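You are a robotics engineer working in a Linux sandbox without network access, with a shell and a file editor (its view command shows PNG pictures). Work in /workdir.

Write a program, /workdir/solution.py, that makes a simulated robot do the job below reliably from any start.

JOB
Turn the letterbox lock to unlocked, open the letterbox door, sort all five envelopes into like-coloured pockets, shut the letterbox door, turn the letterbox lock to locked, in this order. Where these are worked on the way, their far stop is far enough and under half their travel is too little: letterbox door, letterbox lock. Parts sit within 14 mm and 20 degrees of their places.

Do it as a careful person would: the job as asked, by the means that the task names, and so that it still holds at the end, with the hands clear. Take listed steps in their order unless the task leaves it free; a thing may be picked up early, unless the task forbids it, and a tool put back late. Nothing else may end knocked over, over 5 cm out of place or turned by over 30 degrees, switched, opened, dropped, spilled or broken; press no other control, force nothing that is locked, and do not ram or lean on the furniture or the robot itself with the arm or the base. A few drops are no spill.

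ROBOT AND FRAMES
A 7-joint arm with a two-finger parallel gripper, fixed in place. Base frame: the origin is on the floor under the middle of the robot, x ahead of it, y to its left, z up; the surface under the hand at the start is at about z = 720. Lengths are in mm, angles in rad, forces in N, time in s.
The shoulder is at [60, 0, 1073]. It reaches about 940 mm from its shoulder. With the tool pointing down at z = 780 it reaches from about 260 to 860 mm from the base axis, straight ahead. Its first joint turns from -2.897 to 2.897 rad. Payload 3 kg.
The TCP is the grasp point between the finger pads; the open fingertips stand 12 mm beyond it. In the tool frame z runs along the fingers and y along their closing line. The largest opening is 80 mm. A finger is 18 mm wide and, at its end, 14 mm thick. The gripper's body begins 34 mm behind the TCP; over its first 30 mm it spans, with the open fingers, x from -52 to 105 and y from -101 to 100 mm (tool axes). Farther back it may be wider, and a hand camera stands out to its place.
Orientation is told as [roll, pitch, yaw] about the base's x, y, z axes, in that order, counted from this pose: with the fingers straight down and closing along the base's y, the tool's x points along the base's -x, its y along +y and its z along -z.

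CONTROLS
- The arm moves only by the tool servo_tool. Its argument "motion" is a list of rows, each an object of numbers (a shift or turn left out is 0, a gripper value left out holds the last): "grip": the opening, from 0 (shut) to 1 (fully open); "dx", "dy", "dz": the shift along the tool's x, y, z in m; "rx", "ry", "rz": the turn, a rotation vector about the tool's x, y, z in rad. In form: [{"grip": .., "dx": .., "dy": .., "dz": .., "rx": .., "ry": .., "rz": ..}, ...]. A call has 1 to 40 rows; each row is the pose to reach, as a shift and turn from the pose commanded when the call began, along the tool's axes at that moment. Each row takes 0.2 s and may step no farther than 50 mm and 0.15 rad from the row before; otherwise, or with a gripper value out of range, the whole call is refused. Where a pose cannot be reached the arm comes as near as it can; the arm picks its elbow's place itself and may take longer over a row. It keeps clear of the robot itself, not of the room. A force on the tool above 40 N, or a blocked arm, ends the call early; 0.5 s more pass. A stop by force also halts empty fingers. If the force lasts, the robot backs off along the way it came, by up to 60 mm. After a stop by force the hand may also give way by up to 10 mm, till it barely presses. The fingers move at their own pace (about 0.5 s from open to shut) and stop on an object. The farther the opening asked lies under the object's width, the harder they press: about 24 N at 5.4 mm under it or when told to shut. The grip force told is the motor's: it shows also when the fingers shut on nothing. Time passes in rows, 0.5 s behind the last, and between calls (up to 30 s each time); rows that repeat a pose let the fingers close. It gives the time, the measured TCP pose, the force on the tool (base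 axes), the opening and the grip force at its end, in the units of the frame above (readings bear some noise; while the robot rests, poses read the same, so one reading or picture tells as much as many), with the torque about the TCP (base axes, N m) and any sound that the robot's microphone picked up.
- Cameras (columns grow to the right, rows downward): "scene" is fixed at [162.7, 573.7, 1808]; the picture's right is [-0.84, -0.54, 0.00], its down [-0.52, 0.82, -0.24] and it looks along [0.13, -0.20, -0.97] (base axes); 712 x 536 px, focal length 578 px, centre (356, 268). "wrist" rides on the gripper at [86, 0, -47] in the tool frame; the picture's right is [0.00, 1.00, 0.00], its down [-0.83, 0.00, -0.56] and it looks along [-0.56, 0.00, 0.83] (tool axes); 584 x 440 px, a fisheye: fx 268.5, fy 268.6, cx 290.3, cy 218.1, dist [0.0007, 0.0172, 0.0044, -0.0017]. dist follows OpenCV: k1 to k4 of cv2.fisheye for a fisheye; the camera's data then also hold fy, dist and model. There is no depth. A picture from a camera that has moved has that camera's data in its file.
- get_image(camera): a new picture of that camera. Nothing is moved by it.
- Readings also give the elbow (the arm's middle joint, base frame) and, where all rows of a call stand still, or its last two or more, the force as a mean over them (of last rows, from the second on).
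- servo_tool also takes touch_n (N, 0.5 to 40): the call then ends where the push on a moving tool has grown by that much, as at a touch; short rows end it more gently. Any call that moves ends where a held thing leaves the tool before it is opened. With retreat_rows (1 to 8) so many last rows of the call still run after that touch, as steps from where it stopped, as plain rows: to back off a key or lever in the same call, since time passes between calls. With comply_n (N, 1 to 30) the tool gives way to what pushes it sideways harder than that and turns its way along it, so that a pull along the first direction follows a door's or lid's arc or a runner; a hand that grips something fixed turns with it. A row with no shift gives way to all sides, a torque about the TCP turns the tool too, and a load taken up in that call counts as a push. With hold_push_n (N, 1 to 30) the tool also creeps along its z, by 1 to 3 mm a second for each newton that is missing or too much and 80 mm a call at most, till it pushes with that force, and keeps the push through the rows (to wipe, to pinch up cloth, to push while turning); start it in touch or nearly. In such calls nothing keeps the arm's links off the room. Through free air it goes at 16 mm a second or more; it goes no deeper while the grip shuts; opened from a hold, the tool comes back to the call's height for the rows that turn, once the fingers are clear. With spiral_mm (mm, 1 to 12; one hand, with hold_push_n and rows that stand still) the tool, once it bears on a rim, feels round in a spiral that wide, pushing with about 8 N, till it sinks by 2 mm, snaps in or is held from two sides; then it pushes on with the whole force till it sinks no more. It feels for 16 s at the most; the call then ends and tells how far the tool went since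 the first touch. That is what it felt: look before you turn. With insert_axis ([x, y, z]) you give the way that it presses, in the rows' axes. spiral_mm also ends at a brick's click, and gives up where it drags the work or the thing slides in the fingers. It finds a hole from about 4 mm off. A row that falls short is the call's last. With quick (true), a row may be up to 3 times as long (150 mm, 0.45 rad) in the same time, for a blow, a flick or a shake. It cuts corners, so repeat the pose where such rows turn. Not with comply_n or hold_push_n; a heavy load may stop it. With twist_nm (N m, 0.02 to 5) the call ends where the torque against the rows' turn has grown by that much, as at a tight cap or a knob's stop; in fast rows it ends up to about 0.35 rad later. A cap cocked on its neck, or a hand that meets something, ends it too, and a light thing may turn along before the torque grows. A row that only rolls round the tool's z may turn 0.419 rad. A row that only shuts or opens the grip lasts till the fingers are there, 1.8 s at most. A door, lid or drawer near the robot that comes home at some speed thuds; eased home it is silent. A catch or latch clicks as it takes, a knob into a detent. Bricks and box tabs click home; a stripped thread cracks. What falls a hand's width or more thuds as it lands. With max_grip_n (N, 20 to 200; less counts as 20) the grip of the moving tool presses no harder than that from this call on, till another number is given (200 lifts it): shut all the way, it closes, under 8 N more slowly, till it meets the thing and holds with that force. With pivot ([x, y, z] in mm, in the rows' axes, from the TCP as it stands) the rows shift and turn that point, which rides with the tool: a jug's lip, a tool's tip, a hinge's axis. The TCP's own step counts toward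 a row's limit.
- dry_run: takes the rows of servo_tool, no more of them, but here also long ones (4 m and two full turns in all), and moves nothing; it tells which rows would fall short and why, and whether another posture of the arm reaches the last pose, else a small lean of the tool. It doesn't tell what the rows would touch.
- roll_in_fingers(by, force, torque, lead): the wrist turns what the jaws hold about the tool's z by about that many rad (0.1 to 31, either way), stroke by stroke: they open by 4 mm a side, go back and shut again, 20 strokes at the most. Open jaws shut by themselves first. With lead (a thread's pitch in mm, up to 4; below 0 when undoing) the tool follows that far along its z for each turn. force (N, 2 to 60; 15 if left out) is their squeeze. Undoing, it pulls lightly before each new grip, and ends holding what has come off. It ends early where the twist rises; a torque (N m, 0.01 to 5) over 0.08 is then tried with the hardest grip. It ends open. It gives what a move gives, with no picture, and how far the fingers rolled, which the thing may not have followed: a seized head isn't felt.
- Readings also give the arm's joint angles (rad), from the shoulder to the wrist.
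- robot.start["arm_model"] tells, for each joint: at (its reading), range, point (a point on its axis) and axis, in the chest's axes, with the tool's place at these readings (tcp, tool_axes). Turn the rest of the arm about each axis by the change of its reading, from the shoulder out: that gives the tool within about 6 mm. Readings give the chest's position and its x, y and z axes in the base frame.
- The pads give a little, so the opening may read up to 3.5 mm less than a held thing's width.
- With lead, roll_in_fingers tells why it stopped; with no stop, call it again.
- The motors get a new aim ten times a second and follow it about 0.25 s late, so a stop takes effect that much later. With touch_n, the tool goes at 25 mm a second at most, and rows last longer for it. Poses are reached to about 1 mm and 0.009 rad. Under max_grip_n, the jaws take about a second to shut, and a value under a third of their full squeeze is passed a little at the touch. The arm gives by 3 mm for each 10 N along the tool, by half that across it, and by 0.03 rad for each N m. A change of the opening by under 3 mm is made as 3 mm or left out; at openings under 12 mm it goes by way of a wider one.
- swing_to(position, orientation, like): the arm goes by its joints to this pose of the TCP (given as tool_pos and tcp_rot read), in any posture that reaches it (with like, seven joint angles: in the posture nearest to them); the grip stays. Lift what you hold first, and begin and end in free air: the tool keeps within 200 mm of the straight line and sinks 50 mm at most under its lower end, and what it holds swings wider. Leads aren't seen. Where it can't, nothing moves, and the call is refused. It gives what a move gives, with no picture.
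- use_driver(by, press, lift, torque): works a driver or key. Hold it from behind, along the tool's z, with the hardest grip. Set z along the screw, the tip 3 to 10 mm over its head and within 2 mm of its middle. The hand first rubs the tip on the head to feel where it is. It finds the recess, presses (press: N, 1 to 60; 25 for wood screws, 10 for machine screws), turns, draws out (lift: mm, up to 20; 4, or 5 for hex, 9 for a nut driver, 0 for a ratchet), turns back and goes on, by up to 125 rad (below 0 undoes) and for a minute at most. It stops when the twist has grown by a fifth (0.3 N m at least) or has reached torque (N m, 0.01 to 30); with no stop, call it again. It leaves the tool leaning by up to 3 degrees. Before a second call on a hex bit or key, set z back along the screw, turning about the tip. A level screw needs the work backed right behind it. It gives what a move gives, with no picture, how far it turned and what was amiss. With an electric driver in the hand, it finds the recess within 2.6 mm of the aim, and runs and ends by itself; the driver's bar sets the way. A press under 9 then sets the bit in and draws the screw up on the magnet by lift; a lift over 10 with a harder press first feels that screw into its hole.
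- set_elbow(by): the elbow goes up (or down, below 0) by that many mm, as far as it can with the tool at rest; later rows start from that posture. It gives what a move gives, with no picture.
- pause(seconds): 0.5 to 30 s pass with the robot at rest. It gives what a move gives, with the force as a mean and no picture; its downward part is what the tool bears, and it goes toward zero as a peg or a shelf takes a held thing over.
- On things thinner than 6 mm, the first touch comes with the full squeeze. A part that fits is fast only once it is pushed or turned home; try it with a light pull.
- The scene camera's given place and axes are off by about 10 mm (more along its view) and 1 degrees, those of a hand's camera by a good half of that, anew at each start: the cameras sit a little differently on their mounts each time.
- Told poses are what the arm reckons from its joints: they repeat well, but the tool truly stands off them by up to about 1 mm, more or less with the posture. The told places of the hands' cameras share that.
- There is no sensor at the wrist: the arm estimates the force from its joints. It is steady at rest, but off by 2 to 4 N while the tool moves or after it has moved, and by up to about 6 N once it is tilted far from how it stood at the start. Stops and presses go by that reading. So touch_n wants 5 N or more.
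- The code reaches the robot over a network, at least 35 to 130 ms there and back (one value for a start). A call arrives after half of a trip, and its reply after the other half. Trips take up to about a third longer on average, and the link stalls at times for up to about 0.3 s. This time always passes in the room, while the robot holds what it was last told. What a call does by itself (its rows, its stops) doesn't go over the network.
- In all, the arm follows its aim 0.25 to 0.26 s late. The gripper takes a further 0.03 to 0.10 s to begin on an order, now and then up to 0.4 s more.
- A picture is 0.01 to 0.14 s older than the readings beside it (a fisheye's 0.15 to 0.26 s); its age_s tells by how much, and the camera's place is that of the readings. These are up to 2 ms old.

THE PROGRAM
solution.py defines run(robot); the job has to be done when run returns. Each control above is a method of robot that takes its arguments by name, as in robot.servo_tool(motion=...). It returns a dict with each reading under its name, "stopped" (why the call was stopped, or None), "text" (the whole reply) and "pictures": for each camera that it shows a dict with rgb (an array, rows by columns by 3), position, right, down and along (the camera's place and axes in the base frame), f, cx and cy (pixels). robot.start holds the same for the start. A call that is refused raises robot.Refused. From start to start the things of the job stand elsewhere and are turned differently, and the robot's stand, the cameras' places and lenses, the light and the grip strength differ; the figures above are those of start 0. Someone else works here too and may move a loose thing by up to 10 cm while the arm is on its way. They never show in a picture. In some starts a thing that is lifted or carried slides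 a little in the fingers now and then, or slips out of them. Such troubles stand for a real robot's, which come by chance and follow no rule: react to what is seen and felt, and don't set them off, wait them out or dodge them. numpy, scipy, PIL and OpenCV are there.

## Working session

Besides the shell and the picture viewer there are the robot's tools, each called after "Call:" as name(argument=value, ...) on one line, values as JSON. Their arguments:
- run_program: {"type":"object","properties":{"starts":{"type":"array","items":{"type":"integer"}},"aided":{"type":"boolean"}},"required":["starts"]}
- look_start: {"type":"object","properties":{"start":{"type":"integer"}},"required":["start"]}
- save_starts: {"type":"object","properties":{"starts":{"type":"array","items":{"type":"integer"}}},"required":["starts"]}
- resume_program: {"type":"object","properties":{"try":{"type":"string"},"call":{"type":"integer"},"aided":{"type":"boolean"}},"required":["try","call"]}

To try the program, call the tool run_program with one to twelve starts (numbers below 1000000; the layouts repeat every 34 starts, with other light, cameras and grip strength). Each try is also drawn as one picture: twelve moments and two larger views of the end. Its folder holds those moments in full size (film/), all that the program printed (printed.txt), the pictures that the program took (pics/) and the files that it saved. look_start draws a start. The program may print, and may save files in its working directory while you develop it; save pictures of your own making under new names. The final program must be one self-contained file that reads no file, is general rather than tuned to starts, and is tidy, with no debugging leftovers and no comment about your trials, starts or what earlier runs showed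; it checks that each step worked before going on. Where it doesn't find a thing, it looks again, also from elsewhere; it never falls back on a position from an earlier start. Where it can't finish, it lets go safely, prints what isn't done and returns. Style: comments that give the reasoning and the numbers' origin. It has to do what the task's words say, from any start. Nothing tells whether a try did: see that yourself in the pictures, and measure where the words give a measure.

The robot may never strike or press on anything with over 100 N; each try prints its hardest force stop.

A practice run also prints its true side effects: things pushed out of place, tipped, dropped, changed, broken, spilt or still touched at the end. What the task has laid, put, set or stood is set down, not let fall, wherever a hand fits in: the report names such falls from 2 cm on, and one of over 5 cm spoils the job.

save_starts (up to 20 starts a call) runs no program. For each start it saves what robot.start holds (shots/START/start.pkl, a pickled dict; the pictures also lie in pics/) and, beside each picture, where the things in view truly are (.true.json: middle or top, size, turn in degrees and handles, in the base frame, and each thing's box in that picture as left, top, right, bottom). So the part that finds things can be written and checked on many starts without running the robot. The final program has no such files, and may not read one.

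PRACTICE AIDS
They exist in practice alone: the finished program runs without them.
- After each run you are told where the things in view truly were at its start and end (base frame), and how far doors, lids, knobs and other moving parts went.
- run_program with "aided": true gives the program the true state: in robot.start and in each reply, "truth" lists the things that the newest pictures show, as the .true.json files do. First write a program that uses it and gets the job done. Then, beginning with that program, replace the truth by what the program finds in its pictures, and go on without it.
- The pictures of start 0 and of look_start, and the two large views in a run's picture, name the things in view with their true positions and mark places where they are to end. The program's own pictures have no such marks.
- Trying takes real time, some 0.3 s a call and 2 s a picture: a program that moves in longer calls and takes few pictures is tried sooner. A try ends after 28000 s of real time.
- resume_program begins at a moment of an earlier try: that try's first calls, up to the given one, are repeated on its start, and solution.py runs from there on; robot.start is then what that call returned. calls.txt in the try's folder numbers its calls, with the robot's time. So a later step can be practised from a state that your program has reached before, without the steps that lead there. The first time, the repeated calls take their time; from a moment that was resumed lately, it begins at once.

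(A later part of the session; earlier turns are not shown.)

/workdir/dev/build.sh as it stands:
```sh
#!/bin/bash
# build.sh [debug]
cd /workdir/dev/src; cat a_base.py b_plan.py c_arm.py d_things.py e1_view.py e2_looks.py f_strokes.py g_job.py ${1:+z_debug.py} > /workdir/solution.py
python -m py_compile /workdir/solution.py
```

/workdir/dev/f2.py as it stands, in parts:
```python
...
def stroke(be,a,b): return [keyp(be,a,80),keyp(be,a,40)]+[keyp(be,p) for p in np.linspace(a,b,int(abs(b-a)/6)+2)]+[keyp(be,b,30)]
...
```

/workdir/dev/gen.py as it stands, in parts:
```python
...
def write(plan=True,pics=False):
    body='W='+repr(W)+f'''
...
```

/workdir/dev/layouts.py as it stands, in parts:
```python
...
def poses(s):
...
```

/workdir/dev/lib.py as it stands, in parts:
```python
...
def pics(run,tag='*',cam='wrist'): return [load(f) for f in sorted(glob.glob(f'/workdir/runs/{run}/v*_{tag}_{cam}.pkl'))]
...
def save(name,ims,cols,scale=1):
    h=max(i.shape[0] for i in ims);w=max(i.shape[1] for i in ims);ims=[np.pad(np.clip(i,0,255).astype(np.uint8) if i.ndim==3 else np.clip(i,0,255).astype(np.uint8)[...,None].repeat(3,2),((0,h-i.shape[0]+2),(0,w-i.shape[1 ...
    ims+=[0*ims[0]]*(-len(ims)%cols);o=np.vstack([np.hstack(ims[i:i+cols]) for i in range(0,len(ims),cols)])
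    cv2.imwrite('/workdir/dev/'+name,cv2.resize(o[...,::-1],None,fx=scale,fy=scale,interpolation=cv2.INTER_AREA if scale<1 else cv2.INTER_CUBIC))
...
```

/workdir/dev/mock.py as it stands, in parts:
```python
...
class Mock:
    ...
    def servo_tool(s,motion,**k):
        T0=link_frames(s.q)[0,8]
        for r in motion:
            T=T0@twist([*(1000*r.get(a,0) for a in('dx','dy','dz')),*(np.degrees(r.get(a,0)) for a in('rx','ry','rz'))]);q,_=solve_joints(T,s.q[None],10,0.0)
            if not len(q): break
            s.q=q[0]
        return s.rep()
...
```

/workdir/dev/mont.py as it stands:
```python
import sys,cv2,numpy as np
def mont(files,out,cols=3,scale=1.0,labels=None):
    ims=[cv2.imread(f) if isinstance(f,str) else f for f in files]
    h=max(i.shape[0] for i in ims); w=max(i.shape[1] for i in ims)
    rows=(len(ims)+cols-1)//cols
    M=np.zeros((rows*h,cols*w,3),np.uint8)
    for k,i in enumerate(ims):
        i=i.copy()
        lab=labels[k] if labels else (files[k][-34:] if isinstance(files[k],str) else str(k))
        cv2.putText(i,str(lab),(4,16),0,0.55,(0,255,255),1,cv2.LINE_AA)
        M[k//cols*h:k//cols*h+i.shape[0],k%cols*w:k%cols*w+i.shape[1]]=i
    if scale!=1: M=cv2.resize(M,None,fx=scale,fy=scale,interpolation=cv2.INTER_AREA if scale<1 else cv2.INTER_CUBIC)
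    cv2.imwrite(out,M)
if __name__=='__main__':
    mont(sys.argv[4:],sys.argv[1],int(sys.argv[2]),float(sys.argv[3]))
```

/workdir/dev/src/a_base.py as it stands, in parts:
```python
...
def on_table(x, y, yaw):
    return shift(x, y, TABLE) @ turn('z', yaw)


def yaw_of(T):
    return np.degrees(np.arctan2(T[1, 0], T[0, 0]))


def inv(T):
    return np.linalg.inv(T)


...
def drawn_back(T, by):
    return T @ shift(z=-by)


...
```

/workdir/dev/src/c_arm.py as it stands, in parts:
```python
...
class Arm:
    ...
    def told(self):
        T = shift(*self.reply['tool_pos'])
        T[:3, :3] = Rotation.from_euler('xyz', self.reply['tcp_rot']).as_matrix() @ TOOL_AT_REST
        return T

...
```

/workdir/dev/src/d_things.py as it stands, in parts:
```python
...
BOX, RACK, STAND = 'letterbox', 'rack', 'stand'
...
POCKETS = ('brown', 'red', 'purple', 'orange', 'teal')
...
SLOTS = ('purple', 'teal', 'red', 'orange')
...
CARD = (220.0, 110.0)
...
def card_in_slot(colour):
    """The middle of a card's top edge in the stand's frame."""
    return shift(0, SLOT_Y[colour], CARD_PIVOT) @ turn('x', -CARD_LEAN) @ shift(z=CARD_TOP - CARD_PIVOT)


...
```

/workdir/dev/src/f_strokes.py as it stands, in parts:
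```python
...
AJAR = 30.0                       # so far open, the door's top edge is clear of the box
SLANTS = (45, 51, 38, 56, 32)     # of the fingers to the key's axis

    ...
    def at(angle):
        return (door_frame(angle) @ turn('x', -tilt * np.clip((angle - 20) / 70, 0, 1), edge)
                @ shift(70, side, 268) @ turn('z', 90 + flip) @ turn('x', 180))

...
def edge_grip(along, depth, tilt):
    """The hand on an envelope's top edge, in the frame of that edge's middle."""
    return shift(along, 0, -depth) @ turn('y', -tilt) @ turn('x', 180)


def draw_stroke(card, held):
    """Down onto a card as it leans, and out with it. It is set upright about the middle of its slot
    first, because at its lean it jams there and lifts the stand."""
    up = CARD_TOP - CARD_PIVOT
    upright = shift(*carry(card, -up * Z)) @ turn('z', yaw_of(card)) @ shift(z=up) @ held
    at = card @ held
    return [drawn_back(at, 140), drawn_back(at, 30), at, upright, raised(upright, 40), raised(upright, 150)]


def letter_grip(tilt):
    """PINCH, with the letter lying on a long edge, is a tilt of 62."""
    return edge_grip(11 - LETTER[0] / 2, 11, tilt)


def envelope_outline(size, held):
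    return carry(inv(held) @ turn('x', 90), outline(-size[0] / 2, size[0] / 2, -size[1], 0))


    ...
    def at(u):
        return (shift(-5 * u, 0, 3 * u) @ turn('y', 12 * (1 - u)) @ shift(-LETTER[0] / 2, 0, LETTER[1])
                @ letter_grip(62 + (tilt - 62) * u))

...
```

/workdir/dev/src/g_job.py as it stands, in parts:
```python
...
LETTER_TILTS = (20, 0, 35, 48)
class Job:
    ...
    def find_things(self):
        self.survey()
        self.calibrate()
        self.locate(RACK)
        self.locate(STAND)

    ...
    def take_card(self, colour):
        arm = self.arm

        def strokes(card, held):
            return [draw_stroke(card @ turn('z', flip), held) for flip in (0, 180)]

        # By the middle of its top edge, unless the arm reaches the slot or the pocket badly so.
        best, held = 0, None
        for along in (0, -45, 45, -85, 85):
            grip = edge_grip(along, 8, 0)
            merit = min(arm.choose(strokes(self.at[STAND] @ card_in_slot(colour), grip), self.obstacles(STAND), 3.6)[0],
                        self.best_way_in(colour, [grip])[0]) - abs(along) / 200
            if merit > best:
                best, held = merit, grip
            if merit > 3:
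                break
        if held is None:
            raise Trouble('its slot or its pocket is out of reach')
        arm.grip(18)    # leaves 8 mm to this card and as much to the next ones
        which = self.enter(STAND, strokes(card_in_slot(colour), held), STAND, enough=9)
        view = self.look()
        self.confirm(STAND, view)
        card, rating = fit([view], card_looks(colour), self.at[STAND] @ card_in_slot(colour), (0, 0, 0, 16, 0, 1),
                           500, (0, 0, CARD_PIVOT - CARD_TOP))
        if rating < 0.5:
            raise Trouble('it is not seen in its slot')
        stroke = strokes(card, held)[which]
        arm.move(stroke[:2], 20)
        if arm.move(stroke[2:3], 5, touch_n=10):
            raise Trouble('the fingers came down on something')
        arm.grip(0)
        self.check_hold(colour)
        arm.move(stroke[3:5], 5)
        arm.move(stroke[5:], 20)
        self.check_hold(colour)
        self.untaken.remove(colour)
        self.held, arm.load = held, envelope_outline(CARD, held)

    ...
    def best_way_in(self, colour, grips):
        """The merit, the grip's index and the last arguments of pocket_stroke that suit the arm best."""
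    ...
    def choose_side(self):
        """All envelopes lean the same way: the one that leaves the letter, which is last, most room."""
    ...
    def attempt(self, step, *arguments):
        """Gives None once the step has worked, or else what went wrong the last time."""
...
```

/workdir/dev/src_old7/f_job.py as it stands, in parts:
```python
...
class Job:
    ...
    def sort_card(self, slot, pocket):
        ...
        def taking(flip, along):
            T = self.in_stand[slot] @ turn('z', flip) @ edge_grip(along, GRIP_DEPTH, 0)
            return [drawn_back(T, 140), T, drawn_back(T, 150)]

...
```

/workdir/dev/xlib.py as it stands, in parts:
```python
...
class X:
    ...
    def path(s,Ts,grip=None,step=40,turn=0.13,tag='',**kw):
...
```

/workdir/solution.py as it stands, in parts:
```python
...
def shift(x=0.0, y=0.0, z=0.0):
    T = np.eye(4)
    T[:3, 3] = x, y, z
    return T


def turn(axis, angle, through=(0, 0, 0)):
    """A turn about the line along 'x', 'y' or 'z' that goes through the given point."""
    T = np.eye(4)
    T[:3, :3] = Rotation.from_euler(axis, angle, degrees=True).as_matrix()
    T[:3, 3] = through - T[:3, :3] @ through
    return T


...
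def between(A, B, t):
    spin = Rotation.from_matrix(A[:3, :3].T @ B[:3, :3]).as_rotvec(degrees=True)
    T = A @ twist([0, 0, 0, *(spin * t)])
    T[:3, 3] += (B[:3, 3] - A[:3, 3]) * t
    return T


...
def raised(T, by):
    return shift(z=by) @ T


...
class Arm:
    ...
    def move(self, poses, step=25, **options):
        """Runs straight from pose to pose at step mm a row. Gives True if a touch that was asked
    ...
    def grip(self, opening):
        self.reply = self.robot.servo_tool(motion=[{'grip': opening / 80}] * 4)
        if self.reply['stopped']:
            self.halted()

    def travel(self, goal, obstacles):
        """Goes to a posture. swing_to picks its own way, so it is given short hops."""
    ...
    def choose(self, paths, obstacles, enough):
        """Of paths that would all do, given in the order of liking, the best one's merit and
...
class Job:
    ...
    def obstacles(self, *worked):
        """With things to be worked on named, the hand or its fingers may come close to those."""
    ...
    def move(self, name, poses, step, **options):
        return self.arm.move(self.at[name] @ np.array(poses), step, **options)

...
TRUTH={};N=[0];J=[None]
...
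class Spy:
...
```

```bash
cd /workdir/dev; cat > off.py <<'E'
exec(open('/workdir/dev/lib.py').read())
import layouts,sys
from multiprocessing import Pool
class R:
    start={'joint angles':[1.335,0.012,0.014,2.231,0.0,0.899,1.351],'tool_pos':[175.3,513.5,1006.3],'tcp_rot':[0,0,0],'opening':80}
def job(s):
    l=layouts.poses(s);j=Job(R);j.at={n:on_table(*l[k][:2],np.degrees(l[k][2])) for n,k in((BOX,'box'),(RACK,'rack'),(STAND,'stand'))};j.door=112;return j
E
cat > z1.py <<'E'
exec(open('off.py').read())
def f(s):
    j=job(s);j.in_rack=list(SLOTS);j.untaken=[];o=f'{s} rack {j.at[RACK][:2,3]} {yaw_of(j.at[RACK]):.0f}'
    for j.side in(-1,1):
        m,n,w=j.best_way_in('brown',[letter_grip(t) for t in LETTER_TILTS]);o+=f' | {m:.1f} {n} {w}'
    return o
with Pool(2) as p: print('\n'.join(p.map(f,range(34))))
E
OMP_NUM_THREADS=1 OPENBLAS_NUM_THREADS=1 python z1.py
```

```text
0 rack [605. 412.] 56 | 3.6 0 (0, -12.5, 0) | 3.1 3 (0, 7, 0)
1 rack [624. 547.] 74 | 3.4 3 (0, -10, 0) | 3.1 3 (0, 7, 0)
2 rack [555. 555.] 23 | 3.7 0 (0, -12.5, 0) | 3.1 3 (0, 7, 0)
3 rack [594. 335.] 137 | 3.4 1 (180, -10, 0) | 2.9 3 (0, 12.5, 0)
4 rack [560. 536.] 46 | 3.7 0 (0, -12.5, 0) | 2.9 3 (0, 7, 0)
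5 rack [643. 410.] -9 | 3.8 0 (0, -12.5, 0) | 2.4 1 (0, 12.5, 16)
6 rack [603. 531.] -19 | 3.4 0 (0, -10, 0) | 2.4 1 (0, 7, 16)
7 rack [563. 358.] 130 | 3.5 1 (0, -10, 0) | 3.2 3 (0, 7, 0)
8 rack [561. 373.] -62 | 3.5 0 (180, -10, 0) | 3.1 3 (180, 7, 0)
9 rack [686. 497.] 120 | 0.0 None None | 2.5 1 (0, 12.5, 16)
10 rack [659. 374.] -128 | 3.7 0 (180, -12.5, 0) | 3.1 3 (180, 7, 0)
11 rack [598. 373.] -122 | 3.6 0 (180, -12.5, 0) | 3.1 3 (180, 7, 0)
12 rack [679. 413.] 71 | 3.5 0 (0, -12.5, 0) | 3.1 3 (0, 7, 0)
13 rack [707. 393.] 100 | 0.0 None None | 3.1 3 (0, 7, 0)
14 rack [630. 433.] -119 | 3.6 0 (180, -12.5, 0) | 3.1 3 (180, 7, 0)
15 rack [667. 363.] -142 | 3.4 2 (180, -12.5, 0) | 2.8 3 (180, 7, 0)
16 rack [637. 446.] 106 | 3.3 3 (0, -7, 0) | 3.2 3 (0, 7, 0)
17 rack [622. 440.] -62 | 3.5 0 (180, -10, 0) | 3.1 3 (180, 7, 0)
18 rack [655. 501.] -127 | 3.1 3 (180, -7, 0) | 2.9 3 (180, 7, 0)
19 rack [670. 478.] -38 | 3.5 0 (180, -10, 0) | 2.4 1 (0, 7, 16)
20 rack [523. 487.] -113 | 3.6 0 (180, -12.5, 0) | 3.1 3 (180, 7, 0)
21 rack [639. 422.] 34 | 3.7 0 (0, -12.5, 0) | 2.9 3 (0, 7, 0)
22 rack [636. 482.] 78 | 3.4 0 (0, -12.5, 0) | 3.1 3 (0, 7, 0)
23 rack [658. 499.] -162 | 2.4 1 (180, -7, 16) | 3.0 3 (180, 7, 0)
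24 rack [624. 420.] -88 | 3.4 1 (0, -7, 0) | 3.1 3 (180, 7, 0)
25 rack [679. 372.] -166 | 2.8 3 (180, -7, 0) | 3.0 3 (180, 7, 0)
26 rack [651. 493.] 130 | 0.0 None None | 2.5 1 (0, 12.5, 16)
27 rack [605. 452.] 98 | 3.4 3 (0, -10, 0) | 3.2 3 (0, 7, 0)
28 rack [680. 371.] 142 | 1.4 0 (180, -7, 32) | 2.6 1 (0, 12.5, 16)
29 rack [643. 489.] 10 | 3.8 0 (0, -12.5, 0) | 3.1 3 (0, 7, 0)
30 rack [685. 387.] -79 | 3.5 0 (180, -10, 0) | 3.1 3 (180, 7, 0)
31 rack [614. 568.] -104 | 3.7 0 (180, -12.5, 0) | 3.1 3 (180, 7, 0)
32 rack [697. -77.] 162 | 3.6 1 (0, -10, 0) | 2.9 3 (180, 7, 0)
33 rack [ 780. -116.] 83 | 0.0 None None | 2.5 1 (0, 12.5, 16)
```

```bash
cd /workdir/dev; tail -3 ../runs/033_start38/calls.txt | cut -c1-200; cat > xh.py <<'E'
# ---- experiment harness (appended after z_debug)
def setup(robot,door=0,untaken=(),in_rack=('red','purple','brown')):
    r=Spy(robot);j=Job(r);r.get_image(camera='scene')
    for n,k in((BOX,'letterbox'),(RACK,'sorting rack'),(STAND,'letter stand')):
        if k in TRUTH: j.at[n]=on_table(*TRUTH[k]['centre'][:2],TRUTH[k]['yaw'])
    j.door=door;j.untaken=list(untaken);j.in_rack=list(in_rack);j.side=-1
    return j
NP=[0]
def snap(j,tag,*names):
    p=j.robot.get_image(camera='wrist')['pictures']['wrist'];cv2.imwrite(f'x{NP[0]:02d}.png',p['rgb'][...,::-1]);NP[0]+=1
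    print(tag,[(TRUTH[n]['centre'],TRUTH[n].get('yaw'),TRUTH[n].get('tilt')) for n in names],'op',j.arm.opening,'F',j.arm.reply.get('wrist_force'))
def goto(j,path,*worked):
    m,i,q=j.arm.choose(path,j.obstacles(*worked),9);print('merit',round(m,1),i);j.arm.travel(q,j.obstacles());return path[i]
E
cat > xa.py <<'E'
def run(robot):
    j=setup(robot);arm=j.arm;E='teal envelope';S='letter stand'
    print({k:(v['centre'],v.get('size'),v.get('yaw')) for k,v in TRUTH.items() if k in(E,'rubber stamp','ink pad','orange envelope')})
    c=on_table(*TRUTH[E]['centre'][:2],TRUTH[E]['yaw']+180)
    goal=j.at[STAND]@shift(118+55+12)@turn('z',90)
    arm.grip(50)
    paths=[]
    for flip in(90,-90):
        G=shift(z=12+2)@turn('z',flip)@turn('x',180)
        paths.append([raised(c@G,120),raised(c@G,6),raised(c@G,-1.5),raised(goal@G,-1.5),raised(goal@G,80)])
    P=goto(j,paths,'desk')
    arm.move(P[:2],15);snap(j,'above',E);arm.move(P[2:3],2);arm.reply=j.robot.pause(seconds=.5);snap(j,'press',E)
    arm.move([between(P[2],P[3],.5)],8);snap(j,'half',E);arm.move(P[3:4],8);snap(j,'end',E);arm.move(P[4:],15);snap(j,'up',E,S);print(goal[:3,3],yaw_of(goal))
E
xb(){ ./build.sh debug; cat xh.py $1 >> ../solution.py; }; xb xa.py; cat > xb.sh <<'E'
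#!/bin/bash
cd /workdir/dev; ./build.sh debug; cat xh.py $1 >> ../solution.py
E
chmod +x xb.sh
```

```text
379 646.8 s swing_to
380 648.1 s pause
381 648.3 s get_image
```

Call:
resume_program(try="033_start38", call=381, aided=true)

```text
start 38: the program ran to its end; ended at 678 s after 20 calls; force stops 0; side effects: stamp tipped; stamp was pushed out of place; picture: runs/034_start38/film.png
truly, at the start (base frame, mm): letterbox lock middle [355.0, 641.0, 863.0], turned to 0.0 degrees (shut 0.0, open 90.0); letterbox door middle [323.0, 701.0, 858.0], turned to 0.0 degrees (shut 0.0, open 112.0); sorting rack middle [560.0, 536.0, 776.0], turned 46.0 degrees; red envelope middle [351.0, 354.0, 781.0], turned -41.0 degrees; purple envelope middle [309.0, 306.0, 781.0], turned -41.0 degrees; orange envelope middle [372.0, 379.0, 781.0], turned -41.0 degrees; teal envelope middle [330.0, 330.0, 781.0], turned -41.0 degrees; black key middle [337.0, 643.0, 863.0], turned 22.0 degrees; letter stand middle [339.0, 340.0, 738.0], turned -41.0 degrees; letterbox middle [365.0, 717.0, 866.0], turned -68.0 degrees
truly, at the end (base frame, mm): letterbox door middle [325.0, 699.0, 858.0], turned to 0.0 degrees (shut 0.0, open 112.0); sorting rack middle [560.0, 536.0, 776.0], turned 46.0 degrees; brown envelope middle [606.0, 498.0, 791.0], turned 46.0 degrees; red envelope middle [582.0, 520.0, 796.0], turned -134.0 degrees; purple envelope middle [560.0, 544.0, 806.0], turned 46.0 degrees; orange envelope middle [387.0, 452.0, 725.0], turned -43.0 degrees; teal envelope middle [540.0, 258.0, 721.0], turned -153.0 degrees; rubber stamp middle [570.0, 188.0, 736.0], turned -32.0 degrees; letter stand middle [327.0, 335.0, 738.0], turned -47.0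 degrees; ink pad middle [770.0, 241.0, 728.0], turned -41.0 degrees; pink envelope middle [845.0, 103.0, 720.0], turned 43.0 degrees; black key middle [340.0, 641.0, 863.0], turned 24.0 degrees
truly, parts that move: letterbox lock turns from 0 (shut) to 90 (open) degrees: 0 at the start, 0 to 87.4 on the way, 3.3 at the end; letterbox door turns from 0 (shut) to 112 (open) degrees: 0 at the start, 0 to 112 on the way, 0 at the end
{'orange envelope': ([387.0, 452.0, 725.0], [220.0, 110.0, 2.0], -43.0), 'teal envelope': ([638.0, 361.0, 721.0], [220.0, 110.0, 2.0], -154.0)}
merit 3.8 1
above [([638.0, 361.0, 721.0], -154.0, 0)] op 49.9 F [0.8, 0.0, -3.0]
press [([639.0, 361.0, 721.0], -154.0, 0)] op 50.2 F [-2.3, -1.3, 2.0]
half [([585.0, 311.0, 721.0], -150.0, 0)] op 49.6 F [2.4, 1.9, 3.0]
end [([541.0, 258.0, 721.0], -153.0, 0)] op 49.6 F [2.2, 1.8, 1.9]
up [([540.0, 258.0, 721.0], -153.0, 0), ([327.0, 335.0, 738.0], -47.0, 0)] op 49.9 F [-0.3, -0.9, -1.6]
[476.5 216.2 720. ] 47.99999999999999
```

```bash
cd /workdir/dev; ls ../runs/034_start38/film | tr '\n' ' '; python - <<'E'
exec(open('lib.py').read())
fs=sorted(glob.glob('/workdir/runs/034_start38/film/*scene*'))
ims=[cv2.imread(f)[...,::-1][120:480,220:700] for f in (fs[0],fs[len(fs)*2//3],fs[-1])]+[cv2.imread(f'/workdir/runs/034_start38/x0{i}.png')[...,::-1][40:400,50:530] for i in(1,2,3)]
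save('m1.png',ims,3,0.9)
E
```

```text
00_0s.png 01_22s.png 02_59s.png 03_83s.png 04_119s.png 05_154s.png 06_218s.png 07_271s.png 08_379s.png 09_468s.png 10_617s.png 11_678s.png Traceback (most recent call last):
  File "<stdin>", line 3, in <module>
IndexError: list index out of range
```

View /workdir/dev/m1.png

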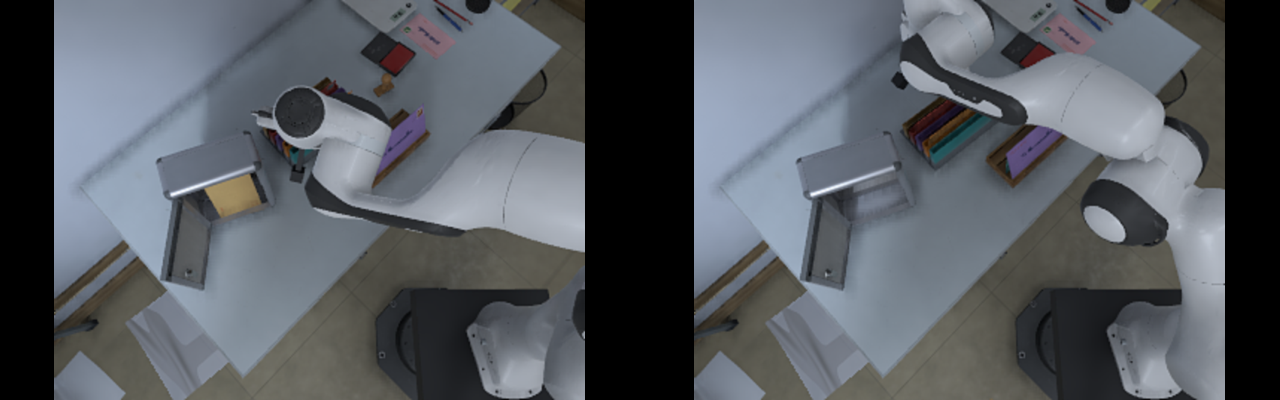

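```bash
cd /workdir/dev; ls ../runs/034_start38/ ../runs/034_start38/pics | tr '\n' ' ' | cut -c1-600; python - <<'E'
exec(open('lib.py').read())
ims=[cv2.imread(f'/workdir/runs/034_start38/x0{i}.png')[...,::-1] for i in(0,2,4)]
save('m1.png',ims,3,0.75)
E
```

```text
../runs/034_start38/: calls.txt film film.png pics printed.txt solution.py x00.png x01.png x02.png x03.png x04.png  ../runs/034_start38/pics: 431_wrist.json 431_wrist.png 432_scene.json 432_scene.png 442_wrist.json 442_wrist.png 445_wrist.json 445_wrist.png 447_wrist.json 447_wrist.png 449_wrist.json 449_wrist.png 451_wrist.json 451_wrist.png 
```

View /workdir/dev/m1.png

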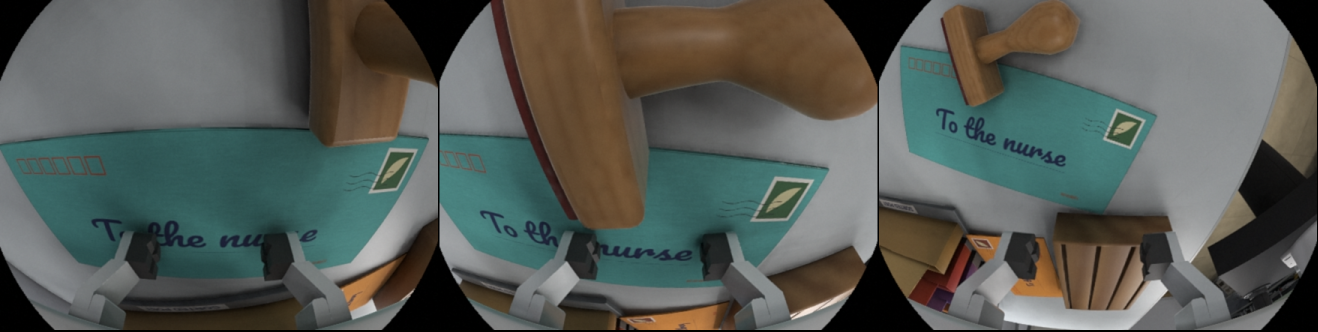

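```bash
cd /workdir/dev; grep -n "swing_door t\|calibrate err" ../runs/033_start37/log.txt | cut -c1-150; awk '$2>205 && $2<240' ../runs/033_start37/calls.txt | grep -n get_image; cat > xa.py <<'E'
def run(robot):
    j=setup(robot,112,POCKETS,());arm=j.arm;E='red envelope'
    j.at.update({BOX:on_table(407,589,-34),RACK:on_table(594,335,137),STAND:on_table(544,95,-54)})
    held=edge_grip(0,8,0);arm.grip(18)
    P=goto(j,[draw_stroke(j.at[STAND]@card_in_slot('red')@turn('z',f),held) for f in(0,180)],STAND)
    arm.move(P[:3],10);arm.grip(0);arm.move(P[3:],8);j.untaken.remove('red');arm.load=envelope_outline(CARD,held)
    ps=[]
    for f in(0,180):
        F=on_table(370,260,-40);G=turn('z',f)@shift(z=110)@held
        ps.append([raised(F@G,150),raised(F@G,2),raised(F@turn('x',-35)@G,2)])
    arm.load=();P=goto(j,ps,'desk');arm.move(P,10);arm.grip(30);arm.move([drawn_back(arm.pose,120)],15);snap(j,'laid',E)
E
./xb.sh xa.py
```

```text
20:  calibrate err[-1.6  0.6 -0.5] -0.2 mount[ 4.4  1.9 -1. ] offs[ 0.  -0.  -0.3 -0.  -0.6 -0.1  0. ]
57:  swing_door t231 op79.8 box[404.0, 589.0, 866.0] -35.0 0 door 112.0 lock 88.9
136:  swing_door t595 op80.2 box[404.0, 589.0, 866.0] -35.0 0 door 0.2 lock 88.9
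13:140 231.6 s get_image
```

Call:
resume_program(try="033_start37", call=140, aided=true)

```text
start 37: the program crashed; ended at 250 s after 9 calls; force stops 0; side effects: post red is still touched; picture: runs/035_start37/film.png
truly, at the start (base frame, mm): letterbox lock middle [441.0, 520.0, 863.0], turned to 0.0 degrees (shut 0.0, open 90.0); letterbox door middle [382.0, 552.0, 858.0], turned to 0.0 degrees (shut 0.0, open 112.0); sorting rack middle [594.0, 335.0, 776.0], turned 137.0 degrees; brown envelope middle [417.0, 590.0, 832.0], turned -124.0 degrees; red envelope middle [559.0, 106.0, 781.0], turned -54.0 degrees; purple envelope middle [508.0, 69.0, 781.0], turned -54.0 degrees; orange envelope middle [585.0, 125.0, 781.0], turned -54.0 degrees; teal envelope middle [534.0, 87.0, 781.0], turned -54.0 degrees; black key middle [425.0, 511.0, 863.0], turned 56.0 degrees; letterbox middle [407.0, 589.0, 866.0], turned -34.0 degrees; letter stand middle [544.0, 95.0, 738.0], turned -54.0 degrees
truly, at the end (base frame, mm): letterbox lock middle [191.0, 517.0, 855.0], turned to 88.9 degrees (shut 0.0, open 90.0); letterbox door middle [236.0, 555.0, 858.0], turned to 112.0 degrees (shut 0.0, open 112.0); sorting rack middle [594.0, 335.0, 776.0], turned 137.0 degrees; brown envelope middle [415.0, 590.0, 832.0], turned -125.0 degrees; red envelope middle [557.0, 105.0, 930.0], turned -54.0 degrees; purple envelope middle [508.0, 69.0, 781.0], turned -54.0 degrees; orange envelope middle [585.0, 125.0, 781.0], turned -54.0 degrees; teal envelope middle [534.0, 88.0, 781.0], turned -54.0 degrees; letter stand middle [544.0, 95.0, 738.0], turned -54.0 degrees; rubber stamp middle [742.0, 85.0, 759.0], turned -57.0 degrees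; ink pad middle [877.0, 64.0, 728.0], turned -41.0 degrees
truly, parts that move: letterbox lock turns from 0 (shut) to 90 (open) degrees: 0 at the start, 0 to 88.9 on the way, 88.9 at the end; letterbox door turns from 0 (shut) to 112 (open) degrees: 0 at the start, 0 to 112 on the way, 112 at the end
merit 3.7 1
merit 0 None
Traceback (most recent call last):
  File "solution.py", line 1485, in run
    arm.load=();P=goto(j,ps,'desk');arm.move(P,10);arm.grip(30);arm.move([drawn_back(arm.pose,120)],15);snap(j,'laid',E)
                  ~~~~^^^^^^^^^^^^^
  File "solution.py", line 1474, in goto
    m,i,q=j.arm.choose(path,j.obstacles(*worked),9);print('merit',round(m,1),i);j.arm.travel(q,j.obstacles());return path[i]
                                                                                ~~~~~~~~~~~~^^^^^^^^^^^^^^^^^
  File "solution.py", line 386, in travel
    for via in find_route(last, goal, obstacles, self.load, self.rng, direct=attempt < 2):
               ~~~~~~~~~~^^^^^^^^^^^^^^^^^^^^^^^^^^^^^^^^^^^^^^^^^^^^^^^^^^^^^^^^^^^^^^^^
  File "solution.py", line 251, in find_route
    at_ends = gaps([a, b])
  File "solution.py", line 248, in gaps
    q = np.atleast_2d(q)
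ValueError: setting an array element with a sequence. The requested array has an inhomogeneous shape after 1 dimensions. The detected shape was (2,) + inhomogeneous part.
```

```bash
cd /workdir/dev; python - <<'E'
s=open('xa.py').read()
a=s.index('    for f in(0,180):\n        F=');b=s.index('    arm.load=();P')
s=s[:a]+'''    for f in(0,180):
      for sg in(1,-1):
        F=on_table(320,350,-40)@shift(y=-45*sg);G=turn('z',f)@shift(z=110)@held
        ps.append([raised(F@G,150),raised(F@G,2),raised(F@turn('x',-25*sg)@G,2)])
'''+s[b:]
open('xa.py','w').write(s)
E
./xb.sh xa.py
```

```text
(no output)
```

Call:
resume_program(try="033_start37", call=140, aided=true)

```text
start 37: the program crashed; ended at 255 s after 11 calls; force stops 1, the hardest at 49 N; side effects: post red is still touched; picture: runs/036_start37/film.png
truly, at the start (base frame, mm): letterbox lock middle [441.0, 520.0, 863.0], turned to 0.0 degrees (shut 0.0, open 90.0); letterbox door middle [382.0, 552.0, 858.0], turned to 0.0 degrees (shut 0.0, open 112.0); sorting rack middle [594.0, 335.0, 776.0], turned 137.0 degrees; brown envelope middle [417.0, 590.0, 832.0], turned -124.0 degrees; red envelope middle [559.0, 106.0, 781.0], turned -54.0 degrees; purple envelope middle [508.0, 69.0, 781.0], turned -54.0 degrees; orange envelope middle [585.0, 125.0, 781.0], turned -54.0 degrees; teal envelope middle [534.0, 87.0, 781.0], turned -54.0 degrees; black key middle [425.0, 511.0, 863.0], turned 56.0 degrees; letterbox middle [407.0, 589.0, 866.0], turned -34.0 degrees; letter stand middle [544.0, 95.0, 738.0], turned -54.0 degrees
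truly, at the end (base frame, mm): letterbox lock middle [191.0, 517.0, 855.0], turned to 88.9 degrees (shut 0.0, open 90.0); letterbox door middle [236.0, 555.0, 858.0], turned to 112.0 degrees (shut 0.0, open 112.0); sorting rack middle [594.0, 335.0, 776.0], turned 137.0 degrees; brown envelope middle [415.0, 590.0, 832.0], turned -125.0 degrees; red envelope middle [491.0, 245.0, 864.0], turned 10.0 degrees; purple envelope middle [513.0, 73.0, 781.0], turned -54.0 degrees; orange envelope middle [591.0, 129.0, 781.0], turned -54.0 degrees; teal envelope middle [540.0, 92.0, 781.0], turned -54.0 degrees; letter stand middle [550.0, 100.0, 738.0], turned -54.0 degrees; rubber stamp middle [742.0, 85.0, 759.0], turned -57.0 degrees; letterbox middle [404.0, 589.0, 866.0], turned -35.0 degrees
truly, parts that move: letterbox lock turns from 0 (shut) to 90 (open) degrees: 0 at the start, 0 to 88.9 on the way, 88.9 at the end; letterbox door turns from 0 (shut) to 112 (open) degrees: 0 at the start, 0 to 112 on the way, 112 at the end
merit 3.7 1
merit 4.1 1
Traceback (most recent call last):
  File "solution.py", line 1486, in run
    arm.load=();P=goto(j,ps,'desk');arm.move(P,10);arm.grip(30);arm.move([drawn_back(arm.pose,120)],15);snap(j,'laid',E)
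                  ~~~~^^^^^^^^^^^^^
  File "solution.py", line 1474, in goto
    m,i,q=j.arm.choose(path,j.obstacles(*worked),9);print('merit',round(m,1),i);j.arm.travel(q,j.obstacles());return path[i]
                                                                                ~~~~~~~~~~~~^^^^^^^^^^^^^^^^^
  File "solution.py", line 389, in travel
    if all(self.swing(q) for q in hops):
       ~~~^^^^^^^^^^^^^^^^^^^^^^^^^^^^^
  File "solution.py", line 389, in <genexpr>
    if all(self.swing(q) for q in hops):
           ~~~~~~~~~~^^^
  File "solution.py", line 403, in swing
    raise Trouble('the arm stopped short: %s' % self.halted())
<run_path>.Trouble: the arm stopped short: the force on the tool passed its limit at 49 N (the readings are from after the stop); the commanded pose is now the measured one
```

```bash
cd /workdir/dev; sed -i 's/    arm.load=();P=goto(j,ps,.desk.);/    L=arm.load;arm.load=();m,i,q=arm.choose(ps,j.obstacles("desk"),9);arm.load=L;arm.travel(q,j.obstacles());P=ps[i];arm.load=();/' xa.py; ./xb.sh xa.py
```

```text
(no output)
```

Call:
resume_program(try="033_start37", call=140, aided=true)

```text
start 37: the program ran to its end; ended at 271 s after 19 calls; force stops 0; side effects: none; picture: runs/037_start37/film.png
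truly, at the start (base frame, mm): letterbox lock middle [441.0, 520.0, 863.0], turned to 0.0 degrees (shut 0.0, open 90.0); letterbox door middle [382.0, 552.0, 858.0], turned to 0.0 degrees (shut 0.0, open 112.0); sorting rack middle [594.0, 335.0, 776.0], turned 137.0 degrees; brown envelope middle [417.0, 590.0, 832.0], turned -124.0 degrees; red envelope middle [559.0, 106.0, 781.0], turned -54.0 degrees; purple envelope middle [508.0, 69.0, 781.0], turned -54.0 degrees; orange envelope middle [585.0, 125.0, 781.0], turned -54.0 degrees; teal envelope middle [534.0, 87.0, 781.0], turned -54.0 degrees; black key middle [425.0, 511.0, 863.0], turned 56.0 degrees; letterbox middle [407.0, 589.0, 866.0], turned -34.0 degrees; letter stand middle [544.0, 95.0, 738.0], turned -54.0 degrees
truly, at the end (base frame, mm): letterbox lock middle [191.0, 517.0, 855.0], turned to 88.9 degrees (shut 0.0, open 90.0); letterbox door middle [236.0, 555.0, 858.0], turned to 112.0 degrees (shut 0.0, open 112.0); sorting rack middle [594.0, 335.0, 776.0], turned 137.0 degrees; brown envelope middle [415.0, 590.0, 832.0], turned -125.0 degrees; red envelope middle [326.0, 355.0, 721.0], turned 141.0 degrees; purple envelope middle [508.0, 69.0, 781.0], turned -54.0 degrees; orange envelope middle [585.0, 125.0, 781.0], turned -54.0 degrees; teal envelope middle [534.0, 87.0, 781.0], turned -54.0 degrees; letterbox middle [404.0, 589.0, 866.0], turned -35.0 degrees; letter stand middle [544.0, 95.0, 738.0], turned -54.0 degrees
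truly, parts that move: letterbox lock turns from 0 (shut) to 90 (open) degrees: 0 at the start, 0 to 88.9 on the way, 88.9 at the end; letterbox door turns from 0 (shut) to 112 (open) degrees: 0 at the start, 0 to 112 on the way, 112 at the end
merit 3.7 1
laid [([326.0, 355.0, 721.0], 141.0, 0)] op 29.6 F [1.3, 0.8, -0.8]
```

```bash
cd /workdir/dev; tail -1 ../runs/037_start37/calls.txt; cat >> xh.py <<'E'
def rows(j,poses,grips=None,**o):
    arm=j.arm;R=[]
    for i,T in enumerate(poses):
        D=inv(arm.ordered)@T;r=dict(zip(('dx','dy','dz','rx','ry','rz'),map(float,[*D[:3,3]/1000,*Rotation.from_matrix(D[:3,:3]).as_rotvec()])))
        if grips is not None: r['grip']=float(grips[i])/80
        R.append(r)
    arm.reply=j.robot.servo_tool(motion=R,**o)
    if arm.reply['stopped']: print('STOP',arm.reply['stopped'][:70]);arm.ordered=arm.told
    else: arm.ordered=poses[-1]
def pad(y,z,tilt,op): return shift(0,y,z)@turn('x',tilt+180)@shift(0,-op/2,-12)
def cardf(j,E,flip=0):
    j.robot.get_image(camera='wrist');return on_table(*TRUTH[E]['centre'][:2],TRUTH[E]['yaw']+flip)@shift(y=55)
def st(j,tag,F,E):
    j.arm.reply=j.robot.pause(seconds=.5)
    p=j.robot.get_image(camera='wrist')['pictures']['wrist'];cv2.imwrite(f'x{NP[0]:02d}.png',p['rgb'][...,::-1]);NP[0]+=1
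    t=TRUTH[E];print(tag,(inv(F)@[*t['centre'],1])[:3].round(),t['tilt'],t['yaw'],'op',j.arm.opening,'F',j.arm.reply['wrist_force'],'dz %.1f'%(j.arm.told[2,3]-j.arm.ordered[2,3]))
def home(j,door=112):
    j.at.update({BOX:on_table(404,589,-35),RACK:on_table(594,335,137),STAND:on_table(544,95,-54)})
E
cat > xa.py <<'E'
def run(robot):
    j=setup(robot,112,('purple','teal','orange','brown'),());arm=j.arm;E='red envelope';home(j)
    arm.grip(80)
    Fs=[cardf(j,E,f) for f in(0,180)]
    m,i,q=arm.choose([[F@pad(-118,80,2.5,80),F@pad(-118,0,2.5,80),F@pad(-80,40,-25,80)] for F in Fs],j.obstacles('desk'),9);print(m,i);F=Fs[i];arm.travel(q,j.obstacles())
    arm.move([F@pad(-118,6,2.5,80)],10);st(j,'6',F,E)
    for z in(2,0,-1,-2): arm.move([F@pad(-118,z,2.5,80)],2);st(j,z,F,E)
    arm.move([F@pad(-104,-1,2.5,80)],2);st(j,'slid',F,E)
    arm.move([F@pad(-94,1,2.5,80)],2);st(j,'up1',F,E)
    arm.move([F@pad(-84,4,2.5,80)],2);st(j,'up4',F,E)
    arm.move([F@pad(-74,9,2.5,80)],2);st(j,'up9',F,E)
    arm.move([F@pad(-74,80,2.5,80)],10)
E
./xb.sh xa.py
```

```text
159 270.6 s get_image
```

Call:
resume_program(try="037_start37", call=159, aided=true)

```text
start 37: the program crashed; ended at 290 s after 22 calls; force stops 1, the hardest at 42 N; side effects: none; picture: runs/038_start37/film.png
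truly, at the start (base frame, mm): letterbox lock middle [441.0, 520.0, 863.0], turned to 0.0 degrees (shut 0.0, open 90.0); letterbox door middle [382.0, 552.0, 858.0], turned to 0.0 degrees (shut 0.0, open 112.0); sorting rack middle [594.0, 335.0, 776.0], turned 137.0 degrees; brown envelope middle [417.0, 590.0, 832.0], turned -124.0 degrees; red envelope middle [559.0, 106.0, 781.0], turned -54.0 degrees; purple envelope middle [508.0, 69.0, 781.0], turned -54.0 degrees; orange envelope middle [585.0, 125.0, 781.0], turned -54.0 degrees; teal envelope middle [534.0, 87.0, 781.0], turned -54.0 degrees; black key middle [425.0, 511.0, 863.0], turned 56.0 degrees; letterbox middle [407.0, 589.0, 866.0], turned -34.0 degrees; letter stand middle [544.0, 95.0, 738.0], turned -54.0 degrees
truly, at the end (base frame, mm): letterbox lock middle [191.0, 517.0, 855.0], turned to 88.9 degrees (shut 0.0, open 90.0); letterbox door middle [236.0, 555.0, 858.0], turned to 112.0 degrees (shut 0.0, open 112.0); sorting rack middle [594.0, 335.0, 776.0], turned 137.0 degrees; brown envelope middle [415.0, 590.0, 832.0], turned -125.0 degrees; red envelope middle [326.0, 355.0, 721.0], turned 141.0 degrees; purple envelope middle [508.0, 69.0, 781.0], turned -54.0 degrees; orange envelope middle [585.0, 125.0, 781.0], turned -54.0 degrees; teal envelope middle [534.0, 87.0, 781.0], turned -54.0 degrees; letterbox middle [404.0, 589.0, 866.0], turned -35.0 degrees; letter stand middle [544.0, 95.0, 738.0], turned -54.0 degrees; cabinet door middle [140.0, 318.0, 356.0], turned to 0.0 degrees (shut 0.0, open 115.0)
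truly, parts that move: letterbox lock turns from 0 (shut) to 90 (open) degrees: 0 at the start, 0 to 88.9 on the way, 88.9 at the end; letterbox door turns from 0 (shut) to 112 (open) degrees: 0 at the start, 0 to 112 on the way, 112 at the end; cabinet door turns from 0 (shut) to 115 (open) degrees: 0 at the start, 0 to 0 on the way, 0 at the end
3.445950425101714 1
6 [  0. -55.   1.] 0 141.0 op 80.2 F [0.8, 0.4, 0.7] dz -0.0
2 [  0. -55.   1.] 0 141.0 op 80.2 F [1.5, 2.0, 1.2] dz -0.1
0 [  0. -55.   1.] 0 141.0 op 79.8 F [1.0, 1.1, 4.5] dz 0.7
-1 [  0. -55.   1.] 0 141.0 op 79.8 F [1.1, 1.7, 8.0] dz 1.4
-2 [  0. -55.   1.] 0 141.0 op 79.8 F [1.1, 1.7, 8.0] dz 2.4
Traceback (most recent call last):
  File "solution.py", line 1500, in run
    arm.move([F@pad(-104,-1,2.5,80)],2);st(j,'slid',F,E)
    ~~~~~~~~^^^^^^^^^^^^^^^^^^^^^^^^^^^
  File "solution.py", line 364, in move
    raise Trouble('the arm stopped short: %s' % (self.reply['stopped'] or 'out of reach'))
<run_path>.Trouble: the arm stopped short: stopped in row 5: the force on the tool passed its limit at 42 N (the readings are from after the stop); the commanded pose is now the measured one
```

```bash
cd /workdir/dev; python - <<'E'
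s=open('xa.py').read()
a=s.index("    arm.move([F@pad(-118,6")
s=s[:a]+'''    arm.move([F@pad(-118,6,2.5,80)],10)
    arm.move([F@pad(-118,1.3,2.5,80)],1);st(j,'low',F,E)
    arm.move([F@pad(-104,1.3,2.5,80)],2);st(j,'slid',F,E)
    arm.move([F@pad(-94,2.5,2.5,80)],2);st(j,'up1',F,E)
    arm.move([F@pad(-84,5,2.5,80)],2);st(j,'up4',F,E)
    arm.move([F@pad(-74,10,2.5,80)],2);st(j,'up9',F,E)
    arm.move([F@pad(-74,80,2.5,80)],10)
'''
open('xa.py','w').write(s)
E
./xb.sh xa.py
```

```text
(no output)
```

Call:
resume_program(try="037_start37", call=159, aided=true)

```text
start 37: the program ran to its end; ended at 297 s after 23 calls; force stops 0; side effects: none; picture: runs/039_start37/film.png
truly, at the start (base frame, mm): letterbox lock middle [441.0, 520.0, 863.0], turned to 0.0 degrees (shut 0.0, open 90.0); letterbox door middle [382.0, 552.0, 858.0], turned to 0.0 degrees (shut 0.0, open 112.0); sorting rack middle [594.0, 335.0, 776.0], turned 137.0 degrees; brown envelope middle [417.0, 590.0, 832.0], turned -124.0 degrees; red envelope middle [559.0, 106.0, 781.0], turned -54.0 degrees; purple envelope middle [508.0, 69.0, 781.0], turned -54.0 degrees; orange envelope middle [585.0, 125.0, 781.0], turned -54.0 degrees; teal envelope middle [534.0, 87.0, 781.0], turned -54.0 degrees; black key middle [425.0, 511.0, 863.0], turned 56.0 degrees; letterbox middle [407.0, 589.0, 866.0], turned -34.0 degrees; letter stand middle [544.0, 95.0, 738.0], turned -54.0 degrees
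truly, at the end (base frame, mm): letterbox lock middle [191.0, 517.0, 855.0], turned to 88.9 degrees (shut 0.0, open 90.0); letterbox door middle [236.0, 555.0, 858.0], turned to 112.0 degrees (shut 0.0, open 112.0); sorting rack middle [594.0, 335.0, 776.0], turned 137.0 degrees; brown envelope middle [415.0, 590.0, 832.0], turned -125.0 degrees; red envelope middle [333.0, 364.0, 721.0], turned 141.0 degrees; purple envelope middle [508.0, 69.0, 781.0], turned -54.0 degrees; orange envelope middle [585.0, 125.0, 781.0], turned -54.0 degrees; teal envelope middle [534.0, 87.0, 781.0], turned -54.0 degrees; letterbox middle [404.0, 589.0, 866.0], turned -35.0 degrees; letter stand middle [544.0, 95.0, 738.0], turned -54.0 degrees
truly, parts that move: letterbox lock turns from 0 (shut) to 90 (open) degrees: 0 at the start, 0 to 88.9 on the way, 88.9 at the end; letterbox door turns from 0 (shut) to 112 (open) degrees: 0 at the start, 0 to 112 on the way, 112 at the end; cabinet door turns from 0 (shut) to 115 (open) degrees: 0 at the start, 0 to 0 on the way, 0 at the end
3.445950425101714 1
low [  0. -55.   1.] 0 141.0 op 80.2 F [1.2, 1.5, 0.8] dz 0.2
slid [ -0. -49.   1.] 0 141.0 op 80.2 F [1.0, 1.4, 1.2] dz 0.1
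up1 [ -0. -44.   1.] 0 141.0 op 80.2 F [0.3, 0.6, 0.2] dz -0.4
up4 [ -0. -44.   1.] 0 141.0 op 80.2 F [1.9, 0.2, 0.2] dz 0.5
up9 [ -0. -44.   1.] 0 141.0 op 80.2 F [1.3, 1.3, -0.3] dz 0.2
```

```bash
cd /workdir/dev
cat > z2.py <<'E'
exec(open('lib.py').read())
for r in sorted(sum((glob.glob(f'/workdir/runs/{a}_*') for a in sys.argv[1:]),[])):
  o=r[-11:]
  for p in pics(r.split('/')[-1],'place'):
    best=min((np.linalg.norm(np.array(t['centre'])-p['hand'][:3,3]),n) for n,t in p['truth'].items() if n.endswith('envelope'))
    t=p['truth'][best[1]];c=(inv(p['hand'])@[*t['centre'],1])[:3];o+=f" |{best[1][:3]} {c[0]:.0f} {c[2]:.0f} h{t['foot_top_z'][1]-t['foot_top_z'][0]:.0f}"
  print(o)
E
python z2.py 031 032 033
```

```text
031_start22 |red -1 47 h131 |pur -0 47 h132 |ora -0 47 h133 |tea 0 47 h133 |bro 57 103 h152
032_start23 |red -2 47 h132 |pur -1 46 h133 |ora -4 47 h132
032_start24 |red -0 47 h132 |pur -0 47 h132 |ora -1 47 h133 |tea -1 47 h130 |bro 84 84 h152
032_start25 |red 4 46 h131 |pur -0 47 h132 |ora -1 47 h130 |ora 5 45 h113 |ora 2 47 h114 |ora -4 47 h136
032_start26 |red -1 47 h132 |ora -1 47 h131
032_start27 |red 3 45 h133 |pur 3 44 h132 |ora 1 46 h133 |tea -2 48 h131 |bro 81 80 h148
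032_start28 |red 3 48 h133 |pur 1 47 h132 |ora 2 48 h131 |tea -0 47 h132 |bro 102 50 h155
033_start23 |red -2 46 h132 |pur -2 64 h130 |ora -2 47 h131 |tea -1 47 h131 |bro 34 113 h147
033_start25 |red 2 47 h131 |pur 1 47 h133 |ora 5 47 h130 |tea 1 47 h132
033_start29 |red 0 46 h132 |pur -0 46 h133 |ora 1 47 h133 |tea -0 46 h132 |bro 105 50 h146
033_start30 |red -0 47 h131 |pur 1 48 h131 |ora -1 47 h131 |tea -0 47 h132 |bro 107 50 h152
033_start31 |red -1 47 h132 |pur 1 48 h132 |ora 41 48 h131 |tea 4 47 h130 |bro 100 46 h163
033_start33 |red -0 47 h132 |pur 0 46 h133 |ora -0 47 h132 |tea -3 47 h131 |bro 31 114 h143
033_start34 |red 2 47 h132 |pur 0 47 h131 |ora 5 47 h132 |tea 2 47 h132 |bro 89 89 h149
033_start35 |red -43 47 h131 |pur 4 46 h132 |ora 1 47 h132 |tea 1 47 h131 |bro 34 109 h149
033_start36 |red -0 47 h132 |pur 0 47 h133 |ora 46 47 h131 |tea -0 46 h131 |bro 101 49 h154
033_start37 |red -2 46 h130 |pur -4 47 h132 |ora -3 47 h132 |tea -1 46 h132 |bro 105 50 h146
033_start38 |red 3 47 h132 |pur -2 55 h132 |bro 83 85 h150
033_start66 |red -2 48 h131 |pur 1 47 h132 |ora -0 47 h131 |tea -2 46 h133 |bro 106 50 h147
```

```bash
cd /workdir/dev; cat > ed.py <<'E'
def sub(f,a,b):
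    f='/workdir/dev/src/'+f;s=open(f).read();assert s.count(a)==1,(f,a,s.count(a));open(f,'w').write(s.replace(a,b))
E
cp -r src src_old9; python - <<'E'
from ed import sub
sub('f_strokes.py','''    at = card @ held
    return [drawn_back(at, 140), drawn_back(at, 30), at, upright, raised(upright, 40), raised(upright, 150)]
''','''    at = drawn_back(card @ held, GRIP_DEPTH - 6)
    return [drawn_back(at, 140), drawn_back(at, 30), at, drawn_back(upright, GRIP_DEPTH - 6), upright,
            raised(upright, 40), raised(upright, 150)]
''')
sub('f_strokes.py','SLANTS = (','GRIP_DEPTH = 24.0\nSLANTS = (')
sub('g_job.py','edge_grip(along, 8, 0)','edge_grip(along, GRIP_DEPTH, 0)')
sub('g_job.py','arm.move(stroke[2:3], 5, touch_n=10)','arm.move(stroke[2:5], 5, touch_n=10)')
sub('g_job.py','''arm.move(stroke[3:5], 5)
        arm.move(stroke[5:], 20)''','''arm.move(stroke[5:6], 5)
        arm.move(stroke[6:], 20)''')
sub('g_job.py','arm.grip(18)','arm.grip(15)')
sub('g_job.py','            if merit > 3:\n','            if merit > 2.6:\n')
E
cat > xa.py <<'E'
def run(robot):
    job=Job(Spy(robot));job.find_things();job.choose_side()
    for c in POCKETS[1:]: print(c,job.attempt(job.sort,c))
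E
./xb.sh xa.py
```

```text
(no output)
```

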